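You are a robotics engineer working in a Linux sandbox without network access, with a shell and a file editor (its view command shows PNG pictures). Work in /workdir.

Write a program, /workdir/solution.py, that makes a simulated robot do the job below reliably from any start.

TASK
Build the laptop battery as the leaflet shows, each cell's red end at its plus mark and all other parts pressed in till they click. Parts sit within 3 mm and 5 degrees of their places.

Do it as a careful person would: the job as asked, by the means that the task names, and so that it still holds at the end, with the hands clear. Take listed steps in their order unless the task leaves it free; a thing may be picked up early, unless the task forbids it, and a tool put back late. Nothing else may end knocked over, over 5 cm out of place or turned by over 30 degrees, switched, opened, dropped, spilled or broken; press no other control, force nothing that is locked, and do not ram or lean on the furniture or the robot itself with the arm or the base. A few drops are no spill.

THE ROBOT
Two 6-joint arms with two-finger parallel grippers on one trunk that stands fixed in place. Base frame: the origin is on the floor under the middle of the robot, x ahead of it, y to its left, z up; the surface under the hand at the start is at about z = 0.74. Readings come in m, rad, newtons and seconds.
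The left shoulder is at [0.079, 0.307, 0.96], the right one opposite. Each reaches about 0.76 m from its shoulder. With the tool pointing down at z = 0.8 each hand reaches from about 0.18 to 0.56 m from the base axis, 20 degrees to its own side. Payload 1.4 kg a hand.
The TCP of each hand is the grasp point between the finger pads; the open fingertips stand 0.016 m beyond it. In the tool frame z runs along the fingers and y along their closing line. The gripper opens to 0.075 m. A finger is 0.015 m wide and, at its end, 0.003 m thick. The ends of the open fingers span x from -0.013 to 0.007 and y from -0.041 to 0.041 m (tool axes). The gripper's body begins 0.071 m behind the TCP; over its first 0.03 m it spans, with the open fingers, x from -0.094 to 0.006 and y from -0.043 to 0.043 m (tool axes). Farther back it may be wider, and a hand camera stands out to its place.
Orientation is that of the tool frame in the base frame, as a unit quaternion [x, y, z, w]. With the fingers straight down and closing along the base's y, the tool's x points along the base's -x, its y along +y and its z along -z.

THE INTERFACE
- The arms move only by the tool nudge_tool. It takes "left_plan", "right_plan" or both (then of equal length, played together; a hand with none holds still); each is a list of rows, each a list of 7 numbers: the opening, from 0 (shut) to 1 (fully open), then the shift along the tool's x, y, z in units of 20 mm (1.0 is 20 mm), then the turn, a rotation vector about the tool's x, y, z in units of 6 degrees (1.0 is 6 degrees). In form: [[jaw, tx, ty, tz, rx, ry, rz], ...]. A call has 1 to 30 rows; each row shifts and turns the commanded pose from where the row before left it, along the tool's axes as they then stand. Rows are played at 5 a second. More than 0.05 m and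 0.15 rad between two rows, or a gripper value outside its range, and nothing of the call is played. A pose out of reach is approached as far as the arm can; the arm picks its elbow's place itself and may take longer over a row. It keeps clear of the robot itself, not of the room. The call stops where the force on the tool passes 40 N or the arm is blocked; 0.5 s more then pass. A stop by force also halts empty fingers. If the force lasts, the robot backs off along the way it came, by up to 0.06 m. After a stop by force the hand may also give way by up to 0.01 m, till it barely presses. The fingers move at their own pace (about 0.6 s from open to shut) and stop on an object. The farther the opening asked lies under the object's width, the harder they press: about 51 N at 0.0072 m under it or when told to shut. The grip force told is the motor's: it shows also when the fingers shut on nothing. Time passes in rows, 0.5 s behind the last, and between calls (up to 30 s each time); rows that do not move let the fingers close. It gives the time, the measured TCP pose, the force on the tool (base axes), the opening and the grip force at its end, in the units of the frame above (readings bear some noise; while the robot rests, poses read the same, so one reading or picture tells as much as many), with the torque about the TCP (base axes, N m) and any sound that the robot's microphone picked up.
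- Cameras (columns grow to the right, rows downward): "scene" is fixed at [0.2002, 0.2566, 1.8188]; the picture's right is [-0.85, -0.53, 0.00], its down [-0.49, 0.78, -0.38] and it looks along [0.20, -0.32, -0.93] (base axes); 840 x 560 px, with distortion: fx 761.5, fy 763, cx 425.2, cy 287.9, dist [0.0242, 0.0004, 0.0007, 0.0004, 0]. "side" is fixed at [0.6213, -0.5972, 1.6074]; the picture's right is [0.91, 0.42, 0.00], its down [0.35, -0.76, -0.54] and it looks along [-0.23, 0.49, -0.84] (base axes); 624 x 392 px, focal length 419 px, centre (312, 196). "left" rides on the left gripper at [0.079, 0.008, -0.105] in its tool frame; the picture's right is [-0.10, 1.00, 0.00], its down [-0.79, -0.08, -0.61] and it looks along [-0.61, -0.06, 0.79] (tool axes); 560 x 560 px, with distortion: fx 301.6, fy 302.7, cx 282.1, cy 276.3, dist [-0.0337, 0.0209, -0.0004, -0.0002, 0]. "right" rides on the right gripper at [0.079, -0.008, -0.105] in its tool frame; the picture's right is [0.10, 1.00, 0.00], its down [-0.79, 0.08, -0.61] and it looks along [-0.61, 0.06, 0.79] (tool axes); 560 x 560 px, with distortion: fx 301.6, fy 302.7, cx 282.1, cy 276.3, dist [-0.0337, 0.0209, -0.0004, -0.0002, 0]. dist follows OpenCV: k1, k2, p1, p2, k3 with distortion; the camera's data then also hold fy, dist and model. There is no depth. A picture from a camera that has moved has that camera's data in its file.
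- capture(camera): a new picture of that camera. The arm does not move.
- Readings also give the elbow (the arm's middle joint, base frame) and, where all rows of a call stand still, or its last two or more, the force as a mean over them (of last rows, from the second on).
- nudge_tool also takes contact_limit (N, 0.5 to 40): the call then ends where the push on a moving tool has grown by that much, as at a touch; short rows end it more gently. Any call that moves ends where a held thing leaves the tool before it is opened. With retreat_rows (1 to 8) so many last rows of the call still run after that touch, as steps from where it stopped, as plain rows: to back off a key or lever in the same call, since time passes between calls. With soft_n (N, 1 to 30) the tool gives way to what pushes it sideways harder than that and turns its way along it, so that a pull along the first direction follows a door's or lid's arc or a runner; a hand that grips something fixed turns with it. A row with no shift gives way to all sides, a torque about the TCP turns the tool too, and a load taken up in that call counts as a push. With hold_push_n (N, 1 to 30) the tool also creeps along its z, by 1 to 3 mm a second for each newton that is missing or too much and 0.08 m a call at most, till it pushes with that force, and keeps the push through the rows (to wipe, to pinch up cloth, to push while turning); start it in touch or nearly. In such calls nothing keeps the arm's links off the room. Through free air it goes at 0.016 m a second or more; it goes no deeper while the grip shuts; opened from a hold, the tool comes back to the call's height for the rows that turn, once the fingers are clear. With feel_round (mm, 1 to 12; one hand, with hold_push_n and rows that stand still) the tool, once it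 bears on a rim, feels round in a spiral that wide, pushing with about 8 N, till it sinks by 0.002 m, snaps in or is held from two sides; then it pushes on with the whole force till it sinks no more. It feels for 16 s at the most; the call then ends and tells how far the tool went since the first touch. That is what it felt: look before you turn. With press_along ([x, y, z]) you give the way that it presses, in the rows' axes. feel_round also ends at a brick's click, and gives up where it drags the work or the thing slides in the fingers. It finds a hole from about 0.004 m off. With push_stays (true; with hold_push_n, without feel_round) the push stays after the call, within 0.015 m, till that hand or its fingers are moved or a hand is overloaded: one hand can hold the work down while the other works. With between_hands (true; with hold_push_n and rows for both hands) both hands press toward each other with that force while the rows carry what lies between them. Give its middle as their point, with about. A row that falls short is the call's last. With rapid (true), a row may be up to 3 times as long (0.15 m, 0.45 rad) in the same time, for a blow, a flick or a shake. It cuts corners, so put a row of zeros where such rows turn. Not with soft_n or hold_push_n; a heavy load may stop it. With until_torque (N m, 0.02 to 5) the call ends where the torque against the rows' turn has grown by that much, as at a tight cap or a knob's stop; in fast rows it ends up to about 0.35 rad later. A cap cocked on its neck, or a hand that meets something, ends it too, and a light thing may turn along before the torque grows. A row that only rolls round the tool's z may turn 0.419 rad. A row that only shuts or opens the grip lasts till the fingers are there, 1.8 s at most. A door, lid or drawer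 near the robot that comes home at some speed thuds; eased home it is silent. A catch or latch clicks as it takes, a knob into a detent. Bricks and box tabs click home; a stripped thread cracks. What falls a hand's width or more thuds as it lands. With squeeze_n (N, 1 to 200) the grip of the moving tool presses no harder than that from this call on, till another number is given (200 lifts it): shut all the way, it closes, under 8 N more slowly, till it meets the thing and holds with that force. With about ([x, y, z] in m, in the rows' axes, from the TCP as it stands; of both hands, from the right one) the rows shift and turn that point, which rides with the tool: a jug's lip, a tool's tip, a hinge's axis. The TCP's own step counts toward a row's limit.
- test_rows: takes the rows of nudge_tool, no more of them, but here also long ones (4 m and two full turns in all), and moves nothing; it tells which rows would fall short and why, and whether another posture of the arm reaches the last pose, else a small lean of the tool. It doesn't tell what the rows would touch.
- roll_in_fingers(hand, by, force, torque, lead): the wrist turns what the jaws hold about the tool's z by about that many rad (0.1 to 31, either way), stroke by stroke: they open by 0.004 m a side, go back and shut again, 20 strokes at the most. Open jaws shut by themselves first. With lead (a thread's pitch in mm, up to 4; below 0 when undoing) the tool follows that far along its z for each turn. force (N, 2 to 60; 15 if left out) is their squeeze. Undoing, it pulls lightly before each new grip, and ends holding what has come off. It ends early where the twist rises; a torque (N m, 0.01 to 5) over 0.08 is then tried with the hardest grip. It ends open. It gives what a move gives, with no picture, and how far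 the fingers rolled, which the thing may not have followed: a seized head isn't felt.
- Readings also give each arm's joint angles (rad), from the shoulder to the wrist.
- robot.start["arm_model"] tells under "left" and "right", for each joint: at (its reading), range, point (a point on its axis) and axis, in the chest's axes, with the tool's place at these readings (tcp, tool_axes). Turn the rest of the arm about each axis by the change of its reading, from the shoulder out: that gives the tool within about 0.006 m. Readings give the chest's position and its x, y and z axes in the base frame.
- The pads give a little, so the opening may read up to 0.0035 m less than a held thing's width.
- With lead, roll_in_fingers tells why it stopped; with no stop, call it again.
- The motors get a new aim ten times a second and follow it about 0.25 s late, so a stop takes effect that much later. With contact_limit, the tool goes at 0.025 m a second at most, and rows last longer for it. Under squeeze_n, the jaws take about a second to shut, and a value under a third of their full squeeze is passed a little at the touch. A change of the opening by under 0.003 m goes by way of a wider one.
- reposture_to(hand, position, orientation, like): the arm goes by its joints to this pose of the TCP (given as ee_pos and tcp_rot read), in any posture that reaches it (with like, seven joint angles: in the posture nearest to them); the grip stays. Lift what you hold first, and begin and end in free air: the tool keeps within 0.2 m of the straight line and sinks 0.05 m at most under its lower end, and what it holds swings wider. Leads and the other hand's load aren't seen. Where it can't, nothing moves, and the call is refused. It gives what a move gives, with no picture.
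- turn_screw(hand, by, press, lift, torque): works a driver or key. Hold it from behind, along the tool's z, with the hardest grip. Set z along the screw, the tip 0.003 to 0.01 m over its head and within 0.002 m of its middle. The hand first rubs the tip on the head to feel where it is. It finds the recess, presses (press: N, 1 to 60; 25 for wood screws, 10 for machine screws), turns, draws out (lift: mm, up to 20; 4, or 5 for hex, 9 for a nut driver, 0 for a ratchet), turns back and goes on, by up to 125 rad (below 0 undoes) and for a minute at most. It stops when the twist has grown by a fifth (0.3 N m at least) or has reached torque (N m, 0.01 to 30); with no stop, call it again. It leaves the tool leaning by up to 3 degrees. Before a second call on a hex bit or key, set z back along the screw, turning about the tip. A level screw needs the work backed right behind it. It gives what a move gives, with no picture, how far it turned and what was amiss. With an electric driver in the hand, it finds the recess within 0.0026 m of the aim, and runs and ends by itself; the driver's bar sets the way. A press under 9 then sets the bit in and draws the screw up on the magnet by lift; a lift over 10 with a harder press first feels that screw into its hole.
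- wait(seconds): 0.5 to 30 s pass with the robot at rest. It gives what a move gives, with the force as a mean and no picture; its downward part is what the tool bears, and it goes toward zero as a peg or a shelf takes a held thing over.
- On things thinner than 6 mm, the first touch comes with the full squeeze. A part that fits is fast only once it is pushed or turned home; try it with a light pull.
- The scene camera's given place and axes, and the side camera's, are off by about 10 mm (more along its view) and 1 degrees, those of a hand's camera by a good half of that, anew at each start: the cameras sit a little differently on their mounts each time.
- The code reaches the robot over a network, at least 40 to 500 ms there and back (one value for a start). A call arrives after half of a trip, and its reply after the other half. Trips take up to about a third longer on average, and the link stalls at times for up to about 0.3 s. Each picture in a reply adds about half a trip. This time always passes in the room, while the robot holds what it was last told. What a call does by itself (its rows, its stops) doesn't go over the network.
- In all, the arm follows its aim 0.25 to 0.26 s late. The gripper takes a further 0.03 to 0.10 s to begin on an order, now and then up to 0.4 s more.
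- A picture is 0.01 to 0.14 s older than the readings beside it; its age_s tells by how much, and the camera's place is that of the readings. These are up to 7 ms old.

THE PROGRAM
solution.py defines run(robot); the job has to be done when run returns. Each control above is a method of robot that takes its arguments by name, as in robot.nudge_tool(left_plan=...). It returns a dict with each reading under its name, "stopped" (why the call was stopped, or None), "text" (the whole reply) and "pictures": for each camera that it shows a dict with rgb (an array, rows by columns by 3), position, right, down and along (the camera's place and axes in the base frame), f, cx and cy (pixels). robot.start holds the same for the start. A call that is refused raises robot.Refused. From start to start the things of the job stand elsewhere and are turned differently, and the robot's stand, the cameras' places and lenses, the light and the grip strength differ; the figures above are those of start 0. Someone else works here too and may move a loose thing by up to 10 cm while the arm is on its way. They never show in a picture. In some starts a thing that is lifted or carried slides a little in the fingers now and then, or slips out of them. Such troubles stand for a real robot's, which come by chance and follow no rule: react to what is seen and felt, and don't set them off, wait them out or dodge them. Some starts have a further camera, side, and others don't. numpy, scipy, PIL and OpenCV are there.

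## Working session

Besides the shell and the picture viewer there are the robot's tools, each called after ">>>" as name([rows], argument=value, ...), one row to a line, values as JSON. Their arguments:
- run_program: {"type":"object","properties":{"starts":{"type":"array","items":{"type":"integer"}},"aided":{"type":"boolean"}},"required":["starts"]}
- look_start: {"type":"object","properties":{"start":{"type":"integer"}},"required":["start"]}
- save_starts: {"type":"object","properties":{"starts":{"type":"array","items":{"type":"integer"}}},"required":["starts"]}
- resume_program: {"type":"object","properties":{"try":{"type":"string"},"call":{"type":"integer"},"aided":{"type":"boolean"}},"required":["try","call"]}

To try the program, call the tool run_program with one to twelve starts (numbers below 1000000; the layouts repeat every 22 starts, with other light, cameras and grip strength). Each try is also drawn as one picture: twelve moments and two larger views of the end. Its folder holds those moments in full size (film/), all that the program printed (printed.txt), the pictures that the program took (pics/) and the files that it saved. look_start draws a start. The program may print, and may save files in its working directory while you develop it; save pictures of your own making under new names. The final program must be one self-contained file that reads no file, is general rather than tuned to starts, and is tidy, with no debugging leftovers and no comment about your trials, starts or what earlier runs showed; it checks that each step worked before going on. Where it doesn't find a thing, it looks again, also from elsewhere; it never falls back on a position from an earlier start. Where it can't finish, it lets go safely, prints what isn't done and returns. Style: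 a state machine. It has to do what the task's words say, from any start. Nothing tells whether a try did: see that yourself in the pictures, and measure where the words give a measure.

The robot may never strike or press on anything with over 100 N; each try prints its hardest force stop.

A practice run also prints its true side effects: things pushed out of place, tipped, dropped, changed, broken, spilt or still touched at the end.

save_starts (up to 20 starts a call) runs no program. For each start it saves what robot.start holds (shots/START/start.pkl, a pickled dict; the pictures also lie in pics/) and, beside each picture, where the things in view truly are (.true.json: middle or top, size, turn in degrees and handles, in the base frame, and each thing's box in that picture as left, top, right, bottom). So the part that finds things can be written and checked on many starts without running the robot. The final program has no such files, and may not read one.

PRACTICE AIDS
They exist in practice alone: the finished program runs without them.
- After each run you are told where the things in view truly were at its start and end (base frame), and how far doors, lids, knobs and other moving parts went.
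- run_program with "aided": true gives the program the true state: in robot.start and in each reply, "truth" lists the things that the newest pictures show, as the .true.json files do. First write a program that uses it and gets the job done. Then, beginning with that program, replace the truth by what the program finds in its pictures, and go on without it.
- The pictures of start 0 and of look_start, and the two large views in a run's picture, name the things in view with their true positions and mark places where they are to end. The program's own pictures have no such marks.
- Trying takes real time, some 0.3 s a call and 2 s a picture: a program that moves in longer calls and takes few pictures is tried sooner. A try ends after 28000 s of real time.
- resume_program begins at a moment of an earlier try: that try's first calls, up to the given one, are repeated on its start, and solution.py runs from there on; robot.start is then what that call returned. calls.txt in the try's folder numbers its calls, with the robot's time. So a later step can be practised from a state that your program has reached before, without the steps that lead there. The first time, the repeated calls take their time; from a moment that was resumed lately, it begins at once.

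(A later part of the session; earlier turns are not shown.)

```bash
cd /workdir && cat src/d_grip.py src/f_see.py; sed -n 1,60p src/g_cal.py
```

```text
# ---------------------------------------------------------------- the gripper in its own camera

TIP = 16 * MM
FULL_OPENING = 0.075
FINGER_Z = np.array([-62.0, -50.0, -38.0, -11.2, -8.0, 6.0, 12.0, 16.0]) * MM
FINGER_THICK = np.array([27.0, 25.0, 18.6, 7.44, 6.87, 4.4, 3.34, 2.63]) * MM
FINGER_BACK = np.array([-60.0, -52.0, -43.4, -25.1, -22.9, -13.0, -7.1, -3.9]) * MM
FINGER_FRONT = 7 * MM


def finger_section(z):
    return np.interp(z, FINGER_Z, FINGER_THICK), np.interp(z, FINGER_Z, FINGER_BACK)


def finger_outline(opening):
    """Points on the fingers' outlines (tool frame), the outlines' directions, and the way out of the finger."""
    points, ways, outs = [], [], []
    z = np.linspace(15 * MM, -37 * MM, 40)
    thick, back = finger_section(z)
    for s in (-1, 1):
        lines = [(np.c_[FINGER_FRONT + 0 * z, s * (opening / 2 + thick), z], (0, s, 0)),
                 (np.c_[back, s * opening / 2 + 0 * z, z], (0, -s, 0)),
                 (np.array([[FINGER_FRONT, s * (opening / 2 + t), TIP] for t in np.linspace(0.8, 2, 12) * MM]), (0, 0, 1))]
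        for line, out in lines:
            points.append(line)
            ways.append(unit(np.gradient(line, axis=0)))
            outs.append(np.tile(out, (len(line), 1)))
    return np.vstack(points), np.vstack(ways), np.vstack(outs)


def fit_mount(views, mount, opening):
    """The camera's true pose in the tool frame, from the fingers' outline in pictures with one opening."""
    view, tone = views[0], np.mean([v.tone.mean(2) for v in views], 0)
    points, ways, outs = finger_outline(opening)
    x, prior = np.zeros(6), np.diag(1 / np.array([0.006] * 3 + [0.01] * 3) ** 2)

    def place(x):
        return pose(rot(x[3:]) @ mount[:3, :3], mount[:3, 3] + x[:3])

    def pixels(x, P):
        return view.pixels(apply(inv(place(x)), P))

    for turn, reach in enumerate((50, 8, 4, 2, 2)):
        uv = pixels(x, points)
        along = unit(pixels(x, points + 1e-4 * ways) - uv)
        normal = np.c_[-along[:, 1], along[:, 0]]
        normal *= np.sign(((pixels(x, points + 1e-4 * outs) - uv) * normal).sum(1))[:, None]
        J = np.stack([((pixels(x + 1e-5 * e, points) - uv) * normal).sum(1) / 1e-5 for e in np.eye(6)], 1)
        shifts = np.arange(-reach - 1, reach + 1.01, 0.25)
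        at = (uv[:, None] + shifts[:, None] * normal[:, None]).astype(np.float32)
        profile = cv2.remap(tone, at[..., 0], at[..., 1], cv2.INTER_CUBIC)
        dark = np.percentile(cv2.remap(tone, *(uv - 3 * normal).astype(np.float32).T[:, :, None], cv2.INTER_LINEAR), 20)
        rise = (profile[:, 8:] - profile[:, :-8]) * np.clip((dark + 3.0 - profile[:, :-8]) / 1.5, 0, 1)
        if turn == 0:
            grid = np.mgrid[-18:18.1:1.0, -13:13.1:0.8, -20:20.1:1.25].reshape(3, -1) * MM
            soft = cv2.GaussianBlur(np.clip(rise, 0, 2), (0, 1), 5)
            moved = ((view.pixels(apply(inv(mount), points[::2, None] - grid.T)) - uv[::2, None]) * normal[::2, None]).sum(2)
            index = np.clip(np.round((moved + reach) * 4).astype(int), 0, soft.shape[1] - 1)
            x[:3] = grid[:, np.take_along_axis(soft[::2], index, 1).sum(0).argmax()]
            continue
        shift, good, step = shifts[4:-4][rise.argmax(1)], rise.max(1) > 0.6, np.zeros(6)
        for _ in range(8):
            weight = good / (1 + ((shift - J @ step) / (reach / 5)) ** 2)
            step = np.linalg.solve((J.T * weight) @ J + prior, J.T @ (weight * shift) - prior @ x)
        x += step
    return place(x), float((good & (abs(shift - J @ step) < 0.8)).mean())


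def gripper_mask(view, mount, opening):
    """The pixels that the fingers and the gripper's body cover."""
    mask, to_camera = np.zeros((view.height, view.width), np.uint8), inv(mount)
    hulls = [np.array([[x, y, z] for x in (-0.07, 0.008) for y in (-0.07, -0.02, 0.02, 0.07) for z in (-0.06, -0.1)])]
    for s in (-1, 1):
        rings = [[[x, s * (opening / 2 + y), z] for x in (back, FINGER_FRONT) for y in (0, thick)]
                 for z, thick, back in zip(FINGER_Z, FINGER_THICK, FINGER_BACK)]
        hulls += [np.array(a + b) for a, b in zip(rings, rings[1:])]
    for hull in hulls:
        uv = np.clip(view.pixels(apply(to_camera, hull)), -2000, 2000)
        cv2.fillConvexPoly(mask, cv2.convexHull(np.round(uv).astype(np.int32)), 1)
    return cv2.dilate(mask, np.ones((5, 5), np.uint8)) > 0


# ---------------------------------------------------------------- finding things

TABLE_Z = 0.74
TRAY_FLOOR = 9.4 * MM
AREA = (0.10, 0.86, -0.62, 0.62)


def area_grid(cell):
    xs, ys = np.arange(AREA[0], AREA[1], cell), np.arange(AREA[2], AREA[3], cell)
    return np.stack(np.meshgrid(xs, ys, indexing="ij"), -1)


def from_above(view, grid, z, image=None):
    """The picture laid on the level z, and where it shows that level."""
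    C = apply(inv(view.T), np.concatenate([grid, np.full(grid.shape[:-1] + (1,), z)], -1))
    uv = view.pixels(C).astype(np.float32)
    ok = (C[..., 2] > 0.03) & (abs(C[..., :2]).max(-1) < 1.1 * C[..., 2]) & view.clear(uv)
    return cv2.remap(view.tone if image is None else image, uv[..., 0], uv[..., 1], cv2.INTER_LINEAR), ok


def find_tray(view, tilt):
    """The tray's likeliest pose in a picture whose camera may be tilted by some degrees; the share of edges that match."""
    cell, z = 2.5 * MM, TABLE_Z + TRAY_FLOOR
    grid = area_grid(cell)
    top, ok = from_above(view, grid, z, cv2.GaussianBlur(view.tone, (0, 0), 0.8))
    top[~ok] = np.sqrt(COLOURS["mat"])
    span = np.arange(-62, 63) * cell
    eye = np.array([0.0, 0.0, 5.0])
    spots = np.stack(np.meshgrid(span, span, [0.0], indexing="ij"), -1).reshape(-1, 3)
    depth, solid, _ = TRAY_IN_JIG.cast(eye, spots - eye)
    drawn = np.sqrt(np.where(np.isfinite(depth)[:, None], TRAY_IN_JIG.colours[solid], COLOURS["mat"])).astype(np.float32)
    drawn = cv2.GaussianBlur(drawn.reshape(125, 125, 3), (0, 0), 0.8)
    inner = (abs(spots - (0.005, 0, 0)) <= (0.046, 0.154, 1)).all(1).reshape(125, 125).astype(np.float32)

    def contrast(image):
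        return image - cv2.GaussianBlur(image, (0, 0), 5)

    top, drawn = contrast(top), contrast(drawn) * inner[..., None]
    energy, scored = (top ** 2).sum(2), []
    for degrees in range(0, 180, 4):
        turn = cv2.getRotationMatrix2D((62, 62), degrees, 1)
        pattern, window = cv2.warpAffine(drawn, turn, (125, 125)), cv2.warpAffine(inner, turn, (125, 125))
        score = cv2.matchTemplate(top, pattern, cv2.TM_CCORR) / np.sqrt(cv2.matchTemplate(energy, window, cv2.TM_CCORR) + 500)
        i, j = np.unravel_index(score.argmax(), score.shape)
        scored.append((score[i, j], degrees, grid[i + 62, j + 62]))
    peaks, fits = [], []
    for _, degrees, at in sorted(scored, key=lambda s: -s[0]):
        if len(peaks) < 3 and all(np.linalg.norm(at - other) > 0.03 for other in peaks):
            peaks.append(at)
            for flip in (0, math.pi):
                R = rot_z(math.radians(degrees) + flip)
                T = pose(R, np.r_[at, z] + (R[:, 0] * -0.01 if flip else 0))
                for reaches in ([8, 6], [6, 3, 2]):
                    T = fit_motion(view, [(TRAY_IN_JIG, T)], [], T, doubt(8, 8, 8, tilt, tilt, 3), reaches)[0] @ T
                share = fit_motion(view, [(TRAY_IN_JIG, T)], [], T, doubt(1, 1, 1, 0.2, 0.2, 0.2), [2])[1]
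                fits.append((share * min(1.0, 1.5 * view.clear(view.project(apply(T, TRAY.points))).mean()), T))
    share, T = max(fits, key=lambda f: f[0])
    return T, share


def colour_balance(view, jig):
    """The factors that bring the mat round the jig to its usual colour."""
    x, y = choices(np.arange(-0.065, 0.08, 0.005), np.arange(-0.17, 0.171, 0.005))
    ring = np.c_[x, y, 0 * x - TRAY_FLOOR][abs(x - 0.005) > 0.05]
    uv = view.project(apply(jig, ring))
    u, v = np.round(uv[view.clear(uv)]).astype(int).T
    return COLOURS["mat"] / (np.median(view.tone[v, u], 0) ** 2 - 4) if len(u) > 30 else np.full(3, np.nan)


def likeness(tone, colour, leeway=0.2):
    """How well tones go with a colour in light that may be stronger or weaker, from 0 to 1."""
    ratio = np.log((tone * tone + 10) / (np.asarray(colour, np.float32) + 14))
    bright = ratio.mean(-1)
    return np.exp(-0.5 * (((ratio - bright[..., None]) ** 2).sum(-1) / leeway ** 2 + (bright / 0.35) ** 2))


def plain_ground(view):
    """The pixels that show the mat or the bare table beside it."""
    if view.plain is None:
        soft = cv2.GaussianBlur(view.tone, (0, 0), 1.3)
        slope = np.linalg.norm(np.dstack([cv2.Sobel(soft, -1, 1, 0), cv2.Sobel(soft, -1, 0, 1)]), axis=2) / 8
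        smooth = cv2.erode(np.uint8((slope < 0.2) & ~view.hidden), np.ones((3, 3), np.uint8))
        _, label, stats, _ = cv2.connectedComponentsWithStats(smooth, connectivity=4)
        mat = likeness(soft, COLOURS["mat"], 0.1) > 0.25
        beside = cv2.dilate(cv2.erode(np.uint8(mat), np.ones((7, 7), np.uint8)), np.ones((25, 25), np.uint8)) > 0
        ground = np.zeros(label.shape, np.uint8)
        for k in np.nonzero(stats[1:, cv2.CC_STAT_AREA] > 400)[0] + 1:
            patch = label == k
            colour = np.median(view.tone[patch], 0) ** 2
            pale, warm = colour.min() > 0.65 * colour.max() and colour.mean() > 130, colour[0] > 1.08 * colour[2]
            if mat[patch].mean() > 0.5 or pale and ((beside & patch).sum() > 60 or warm) and patch.sum() > 1000:
                ground[patch] = 1
        view.plain = cv2.dilate(ground, np.ones((7, 7), np.uint8))
    return view.plain


def vantage_worth(view, P):
    """How steeply and from how near a view looks at points."""
    ray = view.T[:3, 3] - P
    return ray[..., 2] ** 6 / (ray * ray).sum(-1) ** 4


def mosaic(views, images, grid, z):
    """Grey images of the views, laid together on the level z."""
    total, weights, P = 0, 1e-6, np.dstack([grid, np.full(grid.shape[:2], z)])
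    for view, image in zip(views, images):
        top, ok = from_above(view, grid, z, image)
        weight = ok * vantage_worth(view, P)
        total, weights = total + top * weight, weights + weight
    return (total / weights).astype(np.float32)


def agreement(view, shape, T, others=()):
    """How well a shape at T explains the colours inside its outline, and how sharp that outline is on all sides."""
    uv = view.project(apply(T, shape.corners))
    low, high = uv.min(0) - 6, uv.max(0) + 6
    step = max(1.0, (high - low).max() / 120)
    uv = np.stack(np.meshgrid(*[np.arange(a, b, step) for a, b in zip(low, high)]), -1).astype(np.float32)
    sights = view.sights(uv.reshape(-1, 2))
    depth, face, colour = (a.reshape(uv.shape[:2] + a.shape[1:]) for a in cast(view, [(shape, T)], sights))
    clear = view.clear(uv) & (depth <= cast(view, list(others), sights)[0].reshape(depth.shape))
    body = cv2.GaussianBlur(np.float32(face >= 0), (0, 0), 1.2)
    shown, rim = clear & (face >= 0), clear & (abs(body - 0.5) < 0.2)
    if min(shown.sum(), rim.sum()) < 10:
        return 0.0

    def tones(at):
        return cv2.remap(view.tone, *at.astype(np.float32).T[:, :, None], cv2.INTER_LINEAR)[:, 0]

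    outward = -unit(np.stack(np.gradient(body)[::-1], -1)[rim] + 1e-9)
    profile = np.array([tones(uv[rim] + k * outward) for k in range(-3, 4)])
    drawn = np.where((face >= 0)[..., None], np.sqrt(colour + 4), np.median(profile[-1], 0)).astype(np.float32)
    shiny = shown & shape.shiny[face // 6]
    if shiny.any():
        drawn[shiny] = np.maximum(0.7 * drawn[shiny], tones(uv[shiny]).min(1, keepdims=True))
    drawn, seen = cv2.GaussianBlur(drawn, (0, 0), 0.9 / step)[shown], tones(uv[shown])
    miss = seen - drawn * np.clip((seen * drawn).sum() / (drawn ** 2).sum(), 0.78, 1.18)
    miss = np.linalg.norm(miss - 0.5 * miss.mean(1, keepdims=True), axis=1).mean()
    sharp = np.minimum(np.linalg.norm(profile[3:] - profile[:-3], axis=2).max(0) / 1.2, 1)
    along = unit(np.diff(view.project(apply(T, [(-MM, 0, 0), (MM, 0, 0)])), axis=0)[0])
    sector = np.round(np.angle((outward @ [1, 1j]) / complex(*along)) / (math.pi / 2)) % 4
    closed = sorted(np.median(sharp[sector == k]) if (sector == k).sum() > 2 else 0.7 for k in range(4))
    return float(np.mean(closed[:2]) * closed[0] ** 0.3 * math.exp(-0.5 * (miss / 1.4) ** 2))


def likely_spots(shape, rest, views, count, allowed):
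    """Poses on the table at which something of the shape's size and colour stands out."""
    length, width, height = abs(rest) @ shape.size
    cell = max(2 * MM, width / 12)
    grid, images = area_grid(cell), []
    for view in views:
        image, tone = np.zeros(view.tone.shape[:2], np.float32), view.tone[plain_ground(view) == 0]
        like = np.maximum(*(likeness(tone, shape.colours[0] * shade) for shade in (1, SIDE_SHADE)))
        image[plain_ground(view) == 0] = like * (1 - likeness(tone, COLOURS["mat"], 0.07))
        images.append(image)
    top = mosaic(views, images, grid, TABLE_Z + 0.7 * height)
    span = np.arange(-round(0.6 * length / cell) - 8, round(0.6 * length / cell) + 9) * cell
    yaws, scores = np.arange(0, 180, 180 / max(8, length / 0.004)) * DEGREE, []
    for yaw in yaws:
        local = np.stack(np.meshgrid(span, span, indexing="ij"), -1) @ rot_z(yaw)[:2, :2]
        beyond = abs(local) - (length / 2, max(width / 2, 5 * MM))
        masks = [np.clip(0.5 - beyond.max(2) / cell, 0, 1)]
        masks += [(abs(beyond[..., k] - 10 * MM) < 4 * MM) & (beyond[..., 1 - k] < MM) & (s * local[..., k] > 0)
                  for k in (0, 1) for s in (-1, 1)]
        inside, *sides = (cv2.filter2D(top, -1, mask / mask.sum()) for mask in masks)
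        scores.append(inside - 0.6 * np.max(sides, 0) - 0.6 * np.mean(sides, 0))
    scores, spots = np.array(scores).reshape(len(yaws), -1), []
    places = grid.reshape(-1, 2)
    best = scores.max(0) * allowed(places)
    while len(spots) < count and best.max() > 0.05:
        k = best.argmax()
        R = rot_z(yaws[scores[:, k].argmax()])
        spots.append(pose(R @ rest, (*places[k], TABLE_Z + height / 2)))
        best[(abs((places - places[k]) @ R[:2, :2]) < (0.7 * length, 0.6 * width + 6 * MM)).all(1)] = 0
    return spots


def match_part(view, kind, T, reach, turns, others=()):
    """The pose within reach of T, turned by one of some angles, whose drawing explains most of what other bodies do not."""
    middle = view.project(T[:3, 3])
    pixel = gap(view.T, T)[0] / view.focal[0]
    step = max(1.0, kind.size[0] / 50 / pixel)
    half, slack = int(0.6 * np.linalg.norm(kind.size) / pixel / step) + 2, int(reach / pixel / step) + 1
    span = np.arange(-half - slack, half + slack + 1) * step
    uv = (middle + np.stack(np.meshgrid(span, span), -1)).astype(np.float32)
    seen, ground = (cv2.remap(image, uv[..., 0], uv[..., 1], cv2.INTER_LINEAR) for image in (view.tone, view.ground))
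    if others:
        _, face, colour = cast(view, others, view.sights(uv.reshape(-1, 2)))
        ground = cv2.GaussianBlur(np.float32(np.where(face[:, None] < 0, ground.reshape(-1, 3), np.sqrt(colour + 4))).reshape(seen.shape), (3, 3), 0.8)
    clear = np.float32(view.clear(uv))
    standing = clear * np.minimum(((seen - ground) ** 2).sum(2), 16)
    layers = clear[..., None] * np.dstack([(seen * seen).sum(2), -2 * seen, clear])
    sights, best = view.sights(uv[slack:-slack, slack:-slack].reshape(-1, 2)), (-np.inf, T)
    for turn in turns:
        U = pose(rot_z(turn * DEGREE) @ T[:3, :3], T[:3, 3])
        _, face, colour = cast(view, [(kind.shape, U)], sights)
        body = np.float32(face >= 0).reshape(2 * half + 1, -1)
        drawn = cv2.GaussianBlur(np.float32(np.sqrt(colour + 4)).reshape(*body.shape, 3) * body[..., None], (3, 3), 0.8)
        drawn *= (body / (cv2.GaussianBlur(body, (3, 3), 0.8) + 1e-6))[..., None]
        pattern = np.dstack([body, drawn, (drawn * drawn).sum(2)])
        pattern[kind.shape.shiny[face // 6].reshape(body.shape)] *= 0.25
        miss = sum(cv2.matchTemplate(layers[..., k], pattern[..., k], cv2.TM_CCORR) for k in range(5))
        score = (cv2.matchTemplate(standing, body, cv2.TM_CCORR) - 0.5 * miss) / max(body.sum(), 1)
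        row, column = np.unravel_index(score.argmax(), score.shape)
        if score.max() > best[0]:
            best = score.max(), pose(U[:3, :3], view.on_plane(uv[half + row, half + column], T[2, 3]))
    return best[1]


def fit_part(view, kind, T, others=()):
    """How sure it is that a picture shows a part near T, and its pose."""
    M, share, _ = fit_motion(view, [(kind.shape, T)], list(others), pose(None, T[:3, 3]), doubt(3, 3, 1, 1, 1, 6), [6, 3, 2])
    return share * agreement(view, kind.shape, M @ T, others), M @ T


def best_views(views, shape, T):
    """The views that show a shape at T well, the best first."""
    showing = [(vantage_worth(view, T[:3, 3]) * view.clear(view.project(apply(T, shape.points[::4]))).mean() ** 6, view)
               for view in views]
    return [view for worth, view in sorted(showing, key=lambda s: -s[0]) if worth > 0.15]


def find_parts(kind, views, count, allowed, rest=np.eye(3)):
    """Where parts of a kind seem to lie, each with how sure that is, the surest first."""
    turns = np.arange(0, 180, 15) if kind.size[0] < 0.035 else np.array([-6, 0, 6])
    turns, rough, found = np.r_[turns, turns + 180] if kind.directed else turns, [], []
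    for T in likely_spots(kind.shape, rest, views, count + int(0.5 / kind.size[0]), allowed):
        for view in best_views(views, kind.shape, T)[:2]:
            rough.append((*fit_part(view, kind, match_part(view, kind, T, 8 * MM, turns)), view))
            if rough[-1][0] > 0.5:
                break
    for sure, T, first in sorted(rough, key=lambda fit: -fit[0])[:count + 6]:
        if allowed(T[:2, 3]) and all(gap(T, other)[0] > 12 * MM for _, other in found):
            more = [fit_part(view, kind, match_part(view, kind, T, 5 * MM, [0]))[0]
                    for view in best_views(views, kind.shape, T)[:4] if view is not first]
            found.append((np.mean(sorted([sure] + more)[-3:]), pose(rot_z(yaw_of(T @ pose(rest.T))) @ rest, T[:3, 3])))
    return sorted(found, key=lambda f: -f[0])


def fit_in_space(views, kind, T, others):
    """How sure some pictures make it that a part is near T, at whatever height and tilt, and its pose."""
    known = np.linalg.inv(doubt(4, 4, 4, 10, 10, 8))
    for reaches in ([6, 3], [3, 2]):
        for view in views:
            M, _, information = fit_motion(view, [(kind.shape, T)], others, pose(None, T[:3, 3]), np.linalg.inv(known), reaches)
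            T, known = M @ T, known + 0.1 * information
    if kind.shape.round:
        T = T @ pose(rot((-math.atan2(T[2, 1], T[2, 2]), 0, 0)))
    shares = [fit_motion(view, [(kind.shape, T)], others, T, doubt(0.3, 0.3, 0.3, 0.3, 0.3, 0.3), [2])[1] for view in views]
    return np.mean([share * agreement(view, kind.shape, T, others) for share, view in zip(shares, views)]), T


def find_stray(kind, views, tray, bodies):
    """How sure the views make it that a part lies anyhow on the bodies of a tray, and its pose."""
    turns, rough, fits = np.arange(0, 360 if kind.directed else 180, 4 if kind is LID else 12), [], []
    for rest in [rot((roll * DEGREE, 0, 0)) for roll in (0, -24, 24)] if kind is LID else kind.rests:
        for y in (-0.07, 0, 0.07) if kind is LID else np.arange(-0.125, 0.13, 0.05):
            T = tray @ pose(rest, (0.005, y, 0.02))
            for view in best_views(views, kind.shape, T)[:2]:
                rough.append((*fit_part(view, kind, match_part(view, kind, T, 0.05 if kind is LID else 0.035, turns, bodies)), view))
    for _, T, view in sorted(rough, key=lambda fit: -fit[0])[:6]:
        for height in np.arange(0.004, 0.033, 0.007):
            U = pose(T[:3, :3], view.on_plane(view.project(T[:3, 3]), tray[2, 3] + height))
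            showing = [view] + [other for other in best_views(views, kind.shape, U) if other is not view]
            fits += [fit_in_space(showing, kind, U, bodies)] if len(showing) > 1 else []
    spine, margin = np.outer(np.linspace(-0.35, 0.35, 7), kind.size * [1, 0, 0]), max(kind.size.min() / 2 - 3 * MM, 2 * MM)
    for shape, U in bodies:
        fits = [(sure, T) for sure, T in fits if shape is not kind.shape or shape.distance(apply(inv(U) @ T, spine)).min() > margin]
    return max(fits, key=lambda fit: fit[0], default=(0.0, None))


# ---------------------------------------------------------------- what the readings do not tell

class Estimate:
    """One Kalman filter for all that the hand cameras measure: both arms' faults and where things lie."""

    def __init__(self):
        self.x, self.P = np.zeros(0), np.zeros((0, 0))

    def add(self, deviations):
        old = len(self.x)
        self.x = np.r_[self.x, np.zeros(len(deviations))]
        self.P = np.pad(self.P, (0, len(deviations))) + np.diag(np.r_[np.zeros(old), deviations] ** 2)
        return slice(old, len(self.x))

    def share(self, spans, covariance):
        """Let several groups of values be off by one and the same amount."""
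        for a in spans:
            for b in spans:
                self.P[a.start:a.start + 6, b.start:b.start + 6] += covariance

    def fade(self, span, keep, deviations):
        """Keep that share of some values, and let them vary by the deviations anew."""
        self.x[span] *= keep
        self.P[span] *= keep
        self.P[:, span] *= keep
        self.P[span, span] += np.diag(np.asarray(deviations) ** 2)

    def expect(self, arm, mark, noise):
        """How the mark's pose in the tool's frame changes with the values, and its covariance."""
        arm.calibration.arrive(arm.q)
        H = np.zeros((6, len(self.x)))
        H[:, arm.calibration.span] = -arm.calibration.slope(arm.q, arm.side)
        H[:, mark.span] = carry(inv(arm.pose) @ pose(None, mark.pose[:3, 3]))[:, [0, 1, 5]]
        return H, H @ self.P @ H.T + Calibration.NOISE + noise

    def take(self, arm, mark, seen, information, noise=0):
        """Take in that the mark is seen at this pose in the tool's frame."""
        start = self.x.copy()
        for _ in range(3):
            H, S = self.expect(arm, mark, noise)
            miss = untwist(seen @ inv(mark.pose) @ arm.pose) + H @ (self.x - start)
            self.x = start + self.P @ H.T @ np.linalg.solve(S, miss)
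        self.P = self.P - self.P @ H.T @ information @ np.linalg.solve(np.eye(6) + S @ information, H @ self.P)
        self.P = (self.P + self.P.T) / 2

    def observe(self, arm, view, mark, shapes, others, noise, least):
        """Fit shapes (posed in the mark's frame) to a hand's picture; take the result in if enough edges match."""
        tool, body, S = arm.pose, mark.pose, self.expect(arm, mark, noise)[1]
        view.T = tool @ arm.mount
        to_body = carry(inv(body) @ tool)
        pixels = view.focal[0] * math.sqrt(np.trace((to_body @ S @ to_body.T)[:2, :2])) / gap(view.T, body)[0]
        reaches = [r for r in (24, 12, 6) if r < 6 * pixels + 3] + [3, 2]
        M, share, information = fit_motion(view, [(s, body @ T) for s, T in shapes], others, tool, S, reaches)
        if share >= least:
            self.take(arm, mark, inv(tool) @ M @ body, information, noise)
            view.T = arm.pose @ arm.mount
        return share
```

```bash
cd /workdir && ls && cat strip.py && cat build.py && wc -l src/*.py && sed -n 1,60p src/a_base.py
```

```text
__pycache__
a.txt
b.txt
build.py
cal0.pkl
cams0.pkl
cols.pkl
crop.py
dev.py
e1.py
e10.py
e11.py
e12.py
e13.py
e14.py
e2.py
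e3.py
e4.py
e5.py
e6.py
e7.py
e8.py
e9.py
ed.py
ev.py
exp1.py
exp2.py
final.py
final_043.py
geo.py
grips.pkl
lg.py
opts.txt
ov.py
parts0.pkl
parts1.pkl
peek.py
pics
pics.py
plot.py
poses0.pkl
prog.py
runs
sh.py
shots
sol_wrap.py
solution.py
src
src_c10
src_c11
src_c12
src_c13
src_c14
start0
strip.py
t1.py
t10.py
t11.py
t12.py
t13.py
t14.py
t16.py
t17.py
t18.py
t19.py
t2.py
t20.py
t21.py
t22.py
t23.py
t24.py
t25.py
t26.py
t27.py
t28.py
t29.py
t3.py
t30.py
t31.py
t32.py
t33.py
t34.py
t35.py
t36.py
t37.py
t38.py
t39.py
t4.py
t40.py
t41.py
t42.py
t43.py
t44.py
t45.py
t46.py
t47.py
t48.py
t49.py
t5.py
t50.py
t51.py
t52.py
t53.py
t54.py
t55.py
t56.py
t57.py
t58.py
t59.py
t6.py
t7.py
t8.py
t9.py
tr.py
traypar.pkl
trays.pkl
v
wrap.py
x1.py
x2.py
"strip.py: prog.py without its say() lines -> final.py"
exec(open('/workdir/build.py').read())
import ast
src=open('/workdir/prog.py').read(); L=src.split('\n'); gone=set()
for n in ast.walk(ast.parse(src)):
    if isinstance(n,ast.Expr) and isinstance(n.value,ast.Call) and getattr(n.value.func,'id','')=='say': gone|=set(range(n.lineno-1,n.end_lineno))
    if isinstance(n,ast.FunctionDef) and n.name=='say': gone|=set(range(n.lineno-1,n.end_lineno+2))
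out='\n'.join(l for i,l in enumerate(L) if i not in gone)
out=out.replace('except (Jolt, self.robot.Refused, ValueError) as trouble:\n                state','except (Jolt, self.robot.Refused, ValueError):\n                state')
ast.parse(out); assert 'say(' not in out
open('/workdir/final.py','w').write(out); print(len(out.split('\n')),'lines; longest',max(map(len,out.split('\n'))))
import glob as _g, os as _o
_t=''.join(open(f).read() for f in sorted(_g.glob('/workdir/src/*.py')))
if not _o.path.exists('/workdir/prog.py') or open('/workdir/prog.py').read()!=_t:
    open('/workdir/prog.%d.tmp'%_o.getpid(),'w').write(_t); _o.replace('/workdir/prog.%d.tmp'%_o.getpid(),'/workdir/prog.py')
   200 src/a_base.py
    70 src/b_cam.py
   211 src/c_track.py
    82 src/d_grip.py
   104 src/e_parts.py
   271 src/f_see.py
    76 src/f_table.py
   150 src/g_cal.py
   257 src/h_arm.py
   236 src/k_plan.py
   822 src/m_job.py
  2479 total
import copy
import math

import cv2
import numpy as np
from scipy.spatial.transform import Rotation

MM = 0.001
DEGREE = math.pi / 180
UP = np.array([0.0, 0.0, 1.0])


# ---------------------------------------------------------------- geometry

def unit(v):
    v = np.asarray(v, float)
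    return v / np.linalg.norm(v, axis=-1, keepdims=True)


def rot(vec):
    return cv2.Rodrigues(np.asarray(vec, float).reshape(3, 1))[0]


def rotvec(R):
    return Rotation.from_matrix(R).as_rotvec()


def rot_z(a):
    return rot([0.0, 0.0, a])


def pose(R=None, p=(0.0, 0.0, 0.0)):
    """A pose, or a stack of poses, from rotations and places."""
    R = np.eye(3) if R is None else R
    T = np.zeros(np.broadcast_shapes(R.shape[:-2], np.shape(p)[:-1]) + (4, 4))
    T[..., :3, :3], T[..., :3, 3], T[..., 3, 3] = R, p, 1
    return T


def pointing(yaw, pitch=0.0, lean=0.0):
    """The tool's orientation, from degrees: pitch swings its tip along the way of yaw, lean along its closing line."""
    angles = np.stack(np.broadcast_arrays(yaw, lean, np.negative(pitch)), -1)
    return Rotation.from_euler("ZXY", angles, degrees=True).as_matrix() * [-1, 1, -1]


def levelled(R):
    """An orientation, turned so that its steepest axis is upright."""
    steepest = R[:, abs(R[2]).argmax()]
    return Rotation.align_vectors([UP * np.sign(steepest[2])], [steepest])[0].as_matrix() @ R


def choices(*values):
    """All combinations of some values, as one array for each."""
    return [grid.ravel() for grid in np.meshgrid(*values, indexing="ij")]


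def inv(T):
    return pose(T[:3, :3].T, -T[:3, :3].T @ T[:3, 3])
```

```bash
cd /workdir && sed -n 1,330p src/m_job.py
```

```text
# ---------------------------------------------------------------- the job

class GiveUp(Exception):
    """The job cannot be finished."""


HERE = np.eye(4)
SIDES = {"left": 1, "right": -1}
DRILL = (((-0.04, 0.06, 0.15), 0, 0), ((-0.01, 0.08, 0.08), -90, 0), ((0.0, 0.0, 0.06), -40, 10),
         ((0.0, 0.05, 0.06), 0, 20), ((0.0, 0.10, 0.07), 45, 0), ((0.0, 0.03, 0.06), -90, 20))
SWEEP = ([(x, 0.1) for x in (-0.15, 0.0, 0.13, 0.25)] + [(x, 0.3) for x in (0.25, 0.13, 0.0, -0.15)]
         + [(x, 0.46) for x in (-0.13, 0.0, 0.13)])
FINE = np.r_[0.5 * MM, 0.5 * MM, 1.2 * MM, 0.7 * DEGREE, 0.7 * DEGREE, 0.3 * DEGREE]
COARSE = FINE * [2.5, 2.5, 1, 2, 2, 4]
SURE, SLIDE = 0.25, 2 * MM


def proud(kind, offset):
    """How far the highest end of a part stands over its seat, from its pose relative to the seat."""
    return offset[2, 3] + abs(offset[2, :2]) @ kind.size[:2] / 2


def misfit(kind, offset):
    """How far the ends of a part lie beside or over their places, from its pose relative to the seat."""
    ends = np.outer((-0.5, 0.5), kind.size * [1, 0, 0])
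    return np.linalg.norm(np.maximum(apply(offset, ends) - ends, [-1, -1, 0]), axis=1).max()


def toppling(kind, T, place):
    """The turn, none or a half, that makes a part lying at T point away from a place at which it may have stood."""
    backward = abs(T[2, 2]) < 0.5 and 4 * MM < (place - T[:3, 3]) @ T[:3, 2] < 0.02
    return kind.flip if backward else HERE


class Workplace:
    """The arms, what is known of the things before them, and the skills that the states are made of."""

    def __init__(self, robot):
        self.robot, self.estimate, self.ear = robot, Estimate(), Ear()
        self.arms = [Arm(robot, hand, self.estimate, self.ear) for hand in ("left", "right")]
        self.estimate.share([arm.calibration.span for arm in self.arms], doubt(40, 40, 8, 0.3, 0.3, 5))
        self.jig, self.tray, self.mark = (Mark(self.estimate) for _ in range(3))
        self.table, self.loose, self.fitted, self.hunches = None, [], [], []
        self.pick, self.hold, self.mistaken, self.failures, self.demand = None, None, [], [], 1.0

    # ------------------------------------------------------------ what stands where

    def built(self, frame=HERE):
        return [(TRAY, frame)] + [(seat.kind.shape, frame @ seat.pose) for seat in self.fitted]

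    def bodies(self, but=None):
        loose = [(part.kind.shape, part.pose) for part in self.loose if part is not but]
        return self.built(self.tray.pose) + [(JIG, self.jig.pose)] + loose

    def around(self, but=None):
        return Surroundings(self.table, self.bodies(but), self.failures)

    def held_pose(self):
        return self.arm.pose @ inv(self.hold)

    def holding(self):
        width = self.pick.width
        return max(0.4 * width, width - 4.5 * MM) < self.arm.opening < width + 2 * MM

    # ------------------------------------------------------------ moving about

    def use(self, arm):
        """Work with this arm from now on, the other one parked."""
        if arm is not self.arm:
            self.park()
            self.arm = arm

    def park(self):
        side = SIDES[self.arm.hand]
        self.travel(pose(pointing(side * 35), (0.24, side * 0.43, TABLE_Z + 0.23)))

    def travel(self, goal):
        """Go to a pose by the lowest way that clears all things."""
        arm, start = self.arm, self.arm.pose
        points = finger_points(max(arm.opening, arm.jaw * FULL_OPENING))
        if self.hold is not None:
            points = np.vstack([points, apply(inv(self.hold), self.pick.part.kind.shape.corners)])
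        ways = []
        for height in (0.055, 0.08, 0.11, 0.15) if self.table else (0.15,):
            ends = [arm.within_reach(shifted(T, UP * max(TABLE_Z + height - apply(T, points)[:, 2].min(), 0))) for T in (start, goal)]
            first, last = arm.kin.solve(arm.calibration.as_read(np.array(ends)))
            way = np.array([arm.calibration.true_pose(first + s * (last - first), 0 * first) for s in np.linspace(0, 1, 25)])
            cost = 100 * height + 1000 * max(-arm.room(way).min(), 0)
            if self.table:
                lowest = placed(way, points)[..., 2].min() - TABLE_Z
                cost += self.around().cost(way, points, 0.015).max() + 2000 * max(0.045 - lowest, 0)
            ways.append((cost, ends))
        up, over = min(ways, key=lambda way: way[0])[1]
        if gap(start, up)[0] > 4 * MM:
            arm.line(up, 0.02)
        if gap(over, goal)[0] > 4 * MM:
            arm.swing(over)
            arm.line(goal, 0.02)
        else:
            arm.swing(goal)

    def rise(self, height, push=None):
        arm = self.arm
        bend, room = min(0.4, arm.bend(arm.pose) - 0.03), min(0.0, arm.room(arm.pose) - 0.02)
        arm.line(arm.within_reach(shifted(arm.pose, UP * height), bend, room), push=push)

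    def vantage(self, arm, point, height, turn=0.0, ahead=1.0):
        """A pose from which the camera sees a point of the table from that height, as steeply as it can."""
        roll, pitch = choices(np.arange(-90, 91, 15.0), np.arange(-20, 41, 5.0))
        R = pointing(np.angle(complex(*(point - arm.kin.base)[:2]), deg=True) + roll, pitch)
        sight = R @ arm.mount[:3, :3] @ [0.0, -0.35, 1.0]
        poses = pose(R, point + sight * height / sight[:, 2:] - R @ arm.mount[:3, 3])
        barred = (arm.room(poses) < 0.1) | (arm.bend(poses) < 0.4) | (poses[:, 0, 3] > ahead)
        hidden = beam_gap(np.linspace(point, (poses @ arm.mount)[:, :3, 3], 12, axis=1)) < 0
        cost = abs(pitch + 10) + 0.2 * abs(roll - turn) + 100 * hidden + 1e3 * barred
        if self.table:
            cost += 40 * self.around().cost(poses, finger_points(FULL_OPENING), 0.02)
        return poses[cost.argmin()] if cost.min() < 1e3 else None

    # ------------------------------------------------------------ looking

    def look(self, others=()):
        """A picture by the working hand, which also brings the tray's place and the calibration up to date."""
        view, others = self.arm.look(), list(others)
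        if self.hold is not None:
            others.append((self.pick.part.kind.shape, self.held_pose()))
        self.estimate.observe(self.arm, view, self.tray, self.built(), [(JIG, self.jig.pose)] + others, 0, 0.45)
        self.estimate.observe(self.arm, view, self.jig, [(JIG, HERE)], self.built(self.tray.pose) + others, 0, 0.45)
        say("  look", untwist(inv(self.jig.pose) @ self.tray.pose)[[0, 1, 5]] * [1e3, 1e3, 57.3], view=view)
        return view

    def look_at(self, point, height, turn):
        """A picture of a point of the table by the handier arm, or None if it cannot take one."""
        arm = min(self.arms, key=lambda arm: np.linalg.norm((point - arm.kin.base)[:2]) + 0.1 * (arm is not self.arm))
        T = self.vantage(arm, np.r_[point[:2], TABLE_Z], height, turn)
        if T is None:
            return None
        self.use(arm)
        arm.jaw = 1.0
        self.travel(T)
        return self.look()

    def stray(self, kind):
        """The pose of a part of that kind that lies on the tray besides the fitted ones, or None."""
        points = apply(self.tray.pose, np.outer((0.12, 0.09, 0.03, -0.03, -0.09, -0.12), (0, SIDES[self.arm.hand], 0)))
        views = [self.look_at(point, 0.19, turn) for point, turn in zip(points, (40, 0, 0, 0, 0, 40))]
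        sure, T = find_stray(kind, [view for view in views if view], self.tray.pose, self.bodies())
        say("  stray", sure, *([] if T is None else [untwist(inv(self.tray.pose) @ T) * ([1e3] * 3 + [57.3] * 3)]), shown=[] if T is None else [(kind.shape, T)])
        return T if sure > (1.8 if kind.pale else 1) * SURE * self.demand else None

    def lock_on(self, guess, first):
        """Find the tray with the working hand's camera, from several places if need be."""
        arm = self.arm
        views = [View(self.robot.start["pictures"][arm.hand])]
        for turn, x, y, height in ((0, 0, 0, 0.3), (-25, 0, 0.05, 0.36), (25, 0.1, 0, 0.4), (0, -0.1, 0.1, 0.4), (0, 0, -0.1, 0.4)):
            T = self.vantage(arm, guess + (x, SIDES[arm.hand] * y, 0), height, turn)
            if T is None:
                continue
            self.travel(T)
            view = arm.look()
            views.append(view)
            arm.mount, share = fit_mount(views, arm.told_mount, arm.opening)
            view.T, view.hidden = arm.pose @ arm.mount, gripper_mask(view, arm.mount, arm.opening)
            if share < 0.5 or len(views) < 3:
                continue
            T, share = find_tray(view, 3.0)
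            say("  tray", arm.hand, share, T[:3, 3], yaw_of(T))
            if share > 0.55 and (first or gap(T, self.jig.pose)[0] < 0.1 and gap(T, self.jig.pose)[1] < 0.5):
                if first:
                    self.jig.put(pose(rot_z(yaw_of(T)), (*T[:2, 3], TABLE_Z + TRAY_FLOOR)), 0, 0)
                    self.tray.put(self.jig.pose, 0.5 * MM, 0.2 * DEGREE)
                self.estimate.take(arm, self.jig, inv(arm.pose) @ T, np.linalg.inv(doubt(2, 2, 2, 0.7, 0.7, 0.7)))
                return
        raise GiveUp("the tray is not in sight")

    def calibrate(self):
        """Look at the tray from many postures, so as to learn the arm's faults and the camera's colours."""
        arm, side, balances = self.arm, SIDES[self.arm.hand], []
        for (x, y, z), yaw, pitch in DRILL:
            T = arm.within_reach(pose(pointing(side * yaw, pitch), np.r_[self.jig.pose[:2, 3], TABLE_Z] + (x, side * y, z)))
            if arm.room(T) > 0.04:
                arm.swing(T)
                balances.append(colour_balance(self.look(), self.jig.pose))
        arm.balance = np.nanmedian(balances, 0)

    def credit(self, kind, place):
        """How far a likeness counts: less for a pale part on a rack, and where one was mistaken before."""
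        on_rack = kind.pale and self.table.at(self.table.grown(self.table.racks, 0.004), place)
        return 0.55 ** (int(on_rack) + sum(1.3 * covered([part], place[:2], 5 * MM) for part in self.mistaken))

    def spot_parts(self, kind, views, count, rests):
        """Add up to so many parts of a kind, resting in one of these ways, that the views show and that are not yet known.

        The runners-up are kept as hunches."""
        table, parts, least = self.table, [], SURE * self.demand
        known = [part for part in self.loose if part.kind is kind or kind is not CELL]
        unlikely = (table.jig if kind.directed else table.bulky) | (table.heights > 0.03)
        for barred, demand in ((unlikely, least), (table.jig | ~unlikely | ~table.grown(table.mat, 0.025), 2 * SURE)):

            def allowed(places):
                return ~table.at(barred | table.beyond, places) & ~covered(known + parts, places, 5 * MM)

            found = [(sure * self.credit(kind, T[:3, 3]), T) for rest in rests for sure, T in find_parts(kind, views, count, allowed, rest)]
            found.sort(key=lambda fit: -fit[0])
            say("  found", kind.name, *[np.r_[sure, T[:2, 3], T[2, 2]] for sure, T in found[:count + 2]])
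            parts += [Part(kind, table.resting(kind, T), doubtful=sure < 2 * least) for sure, T in found[:count - len(parts)] if sure > demand]
            for sure, T in found[:count + 2]:
                noted = parts + [hunch for hunch in self.hunches if hunch.kind is kind]
                self.hunches += [Part(kind, T)] if sure > 0.5 * demand and not covered(noted, T[:2, 3], 0.02) else []
            if len(parts) == count or kind.pale and self.demand == 1:
                break
        self.loose += parts
        return parts

    def locate(self, reach=0.0):
        """Measure where the part to be picked lies; false if it is not there. With a reach, it is sought and judged anew."""
        arm, part = self.arm, self.pick.part
        kind, view = part.kind, self.look([(part.kind.shape, part.pose)])
        others, T = self.bodies(part), self.mark.pose
        sure, seen = fit_part(view, kind, T, others)
        if reach and sure < 0.7:
            turns = np.arange(-88, 89, 8) if kind.size[kind.long] < 0.035 else np.arange(-24, 25, 8)
            for rest in kind.rests if sure < 0.5 else kind.rests[1:]:
                U = self.table.resting(kind, self.mark.pose @ pose(rest)) if rest is not kind.rests[0] else self.mark.pose
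                fit = fit_part(view, kind, match_part(view, kind, U, reach, turns), others)
                turned = rest is not kind.rests[0]
                if fit[0] > sure + 0.15 * turned and not (turned and U[2, 2] < -0.5):
                    (sure, seen), T = fit, U
            if self.mark.pose[2, 2] > 0.8:
                T, seen = (U @ toppling(kind, seen, self.mark.pose[:3, 3]) for U in (T, seen))
        say("  locate", sure, untwist(inv(self.mark.pose) @ seen) * ([1e3] * 3 + [57.3] * 3), shown=[(kind.shape, seen)])
        if reach and sure < (1.6 if kind is PAD else 1 if part.doubtful or kind.pale else 0.6) * SURE * self.demand:
            return False
        if sure > SURE / 2 and (gap(seen, self.mark.pose)[0] > 4 * MM or gap(seen, self.mark.pose)[1] > 5 * DEGREE):
            turn = rotvec(seen[:3, :3] @ T[:3, :3].T)[2]
            self.mark.put(pose(rot_z(turn) @ T[:3, :3], view.on_plane(view.project(seen[:3, 3]), T[2, 3])), 4 * MM, 5 * DEGREE)
        in_tool = inv(arm.pose) @ self.mark.pose
        ray = unit(in_tool[:3, 3] - arm.mount[:3, 3])
        noise = carry(in_tool) @ doubt(0.1, 0.1, 0.1, 0.5, 0.5, 0.5) @ carry(in_tool).T
        noise[:3, :3] += np.outer(ray, ray) * (8 * MM) ** 2
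        share = self.estimate.observe(arm, view, self.mark, [(kind.shape, HERE)], others, noise, 0.4)
        say("  share", share)
        part.pose = self.mark.pose
        return sure > SURE / 2 or share > 0.6

    def watch_hold(self):
        """Look at the held part and note where it sits in the fingers; gives how far it has slid along their pads.

        The depth and tilt of a small part do not show from here, so they stay as they were when it was gripped.
        A cell that sinks out of the fingers seems to slide one way, so that way counts for more."""
        view, kind, P = self.look(), self.pick.part.kind, self.held_pose()
        view.T = self.arm.pose @ self.arm.mount
        across = self.arm.pose[:3, 1]
        up = P[:3, abs(P[2, :3]).argmax()] if kind is not CELL else np.cross(P[:3, 0], across)
        frame = pose(np.c_[unit(np.cross(across, up)), across, unit(np.cross(np.cross(across, up), across))], P[:3, 3])
        rest = (0.4, 2, 1, 1.5, 0.4) if kind is LID else (0.3, 0.02, 0.1, 0.05, 0.3)
        fits = [fit_motion(view, [(kind.shape, P)], self.bodies(), frame, doubt(size, *rest), reaches)
                for size, reaches in ((0.7, [2, 2]), (3, [10, 4, 2]))]
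        M, share, _ = fits[int(fits[1][2][0, 0] > 1.6 * fits[0][2][0, 0])]
        say("  hold", share, untwist(inv(frame) @ M @ frame) * ([1e3] * 3 + [57.3] * 3), [round(f[2][0, 0] * 1e-6) for f in fits], shown=[(kind.shape, M @ P)])
        if share < (0.5 if kind is LID else 0.12):
            return np.inf
        self.hold = inv(M @ P) @ self.arm.pose
        shift = (inv(frame) @ M @ frame)[0, 3]
        return 0.0 if kind is LID else max(shift, -1.7 * shift) if kind is CELL else abs(shift)

    def tray_follows(self, start):
        """Whether the tray has come along with the hand since that stood at the start."""
        view, held = self.arm.look(), [(self.pick.part.kind.shape, self.held_pose())]
        stayed, came = (fit_motion(view, self.built(T), held, T, doubt(2, 2, 2, 1, 1, 1), [6, 2])[1]
                        for T in (self.tray.pose, shifted(self.tray.pose, (self.arm.pose - start)[:3, 3])))
        say("  follows", stayed, came)
        return came > max(stayed, 0.35)

    def inspect(self, seat):
        """How sure a new picture makes it that the seat's part is there, and its pose relative to the seat."""
        view = self.look([(seat.kind.shape, self.tray.pose @ seat.pose)])
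        T = self.tray.pose @ seat.pose
        sure, seen = fit_part(view, seat.kind, T, self.bodies())
        say("  inspect", sure, untwist(inv(T) @ seen) * ([1e3] * 3 + [57.3] * 3), shown=[(seat.kind.shape, seen)])
        return sure, inv(T) @ seen

    # ------------------------------------------------------------ touching

    def lower(self, goal, height):
        """Bring the held part down to that height over the goal, if nothing stops it; gives the height reached."""
        self.arm.line(shifted(goal @ self.hold, UP * height), 0.003, push=(0, 0, 0))
        say("  lowered", goal=goal)
        return self.held_pose()[2, 3] - goal[2, 3]

    def sinks(self, goal):
        """Whether the held part, going down from where it is, passes the rim and gets to where it is let go."""
        kind = self.pick.part.kind
        for height in sorted({max(kind.rim - 5.5 * MM, kind.drop), kind.drop}, reverse=True):
            nearer = shifted(goal, (self.held_pose() - goal)[:3, 3] * [0.5, 0.5, 0])
            caught = self.lower(nearer, height) > min(height + 2.7 * MM, kind.rim - 1.5 * MM)
            if caught or self.unclicked() < 0:
                return self.unclicked() < 0
        return True

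    def rub(self, goal, ways):
        """Slide the held part along the rim under a light weight, in each of some ways; true when it sinks in."""
        arm, landed, force = self.arm, self.held_pose()[2, 3], 0.7
        for way in ways:
            for _ in range(5):
                offset = (self.held_pose() - goal)[:3, 3] @ way
                if offset > 1.7 * MM:
                    break
                aim = shifted(goal, way * (offset + MM) + UP * (landed - MM - goal[2, 3])) @ self.hold
                arm.play(arm.joints([blend(arm.pose, aim, s) for s in (0.5, 1)]), [way * force * s - 2.5 * UP for s in (0.7, 1)])
                say("  rub", way * force, goal=goal)
                if self.unclicked() < 0 or self.held_pose()[2, 3] < landed - 1.8 * MM:
                    return self.unclicked() < 0 or self.sinks(goal)
                force += 0.4
            force = max(0.7, force - 0.8)
        return False

    def let_go(self, slack, height):
        """Open the fingers and draw them off."""
        self.hold = None
        self.arm.set_opening(self.pick.width + slack)
        say("  opened")
        self.rise(height)

    def stand_over(self, seat, alongs, height, opening, turns=(0, 180)):
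        """Bring the handier arm over a seat; gives the pose at which the fingertips are that high over its middle."""
        along, turn, pitch = choices(alongs, turns, np.arange(-36, 37, 6))
```

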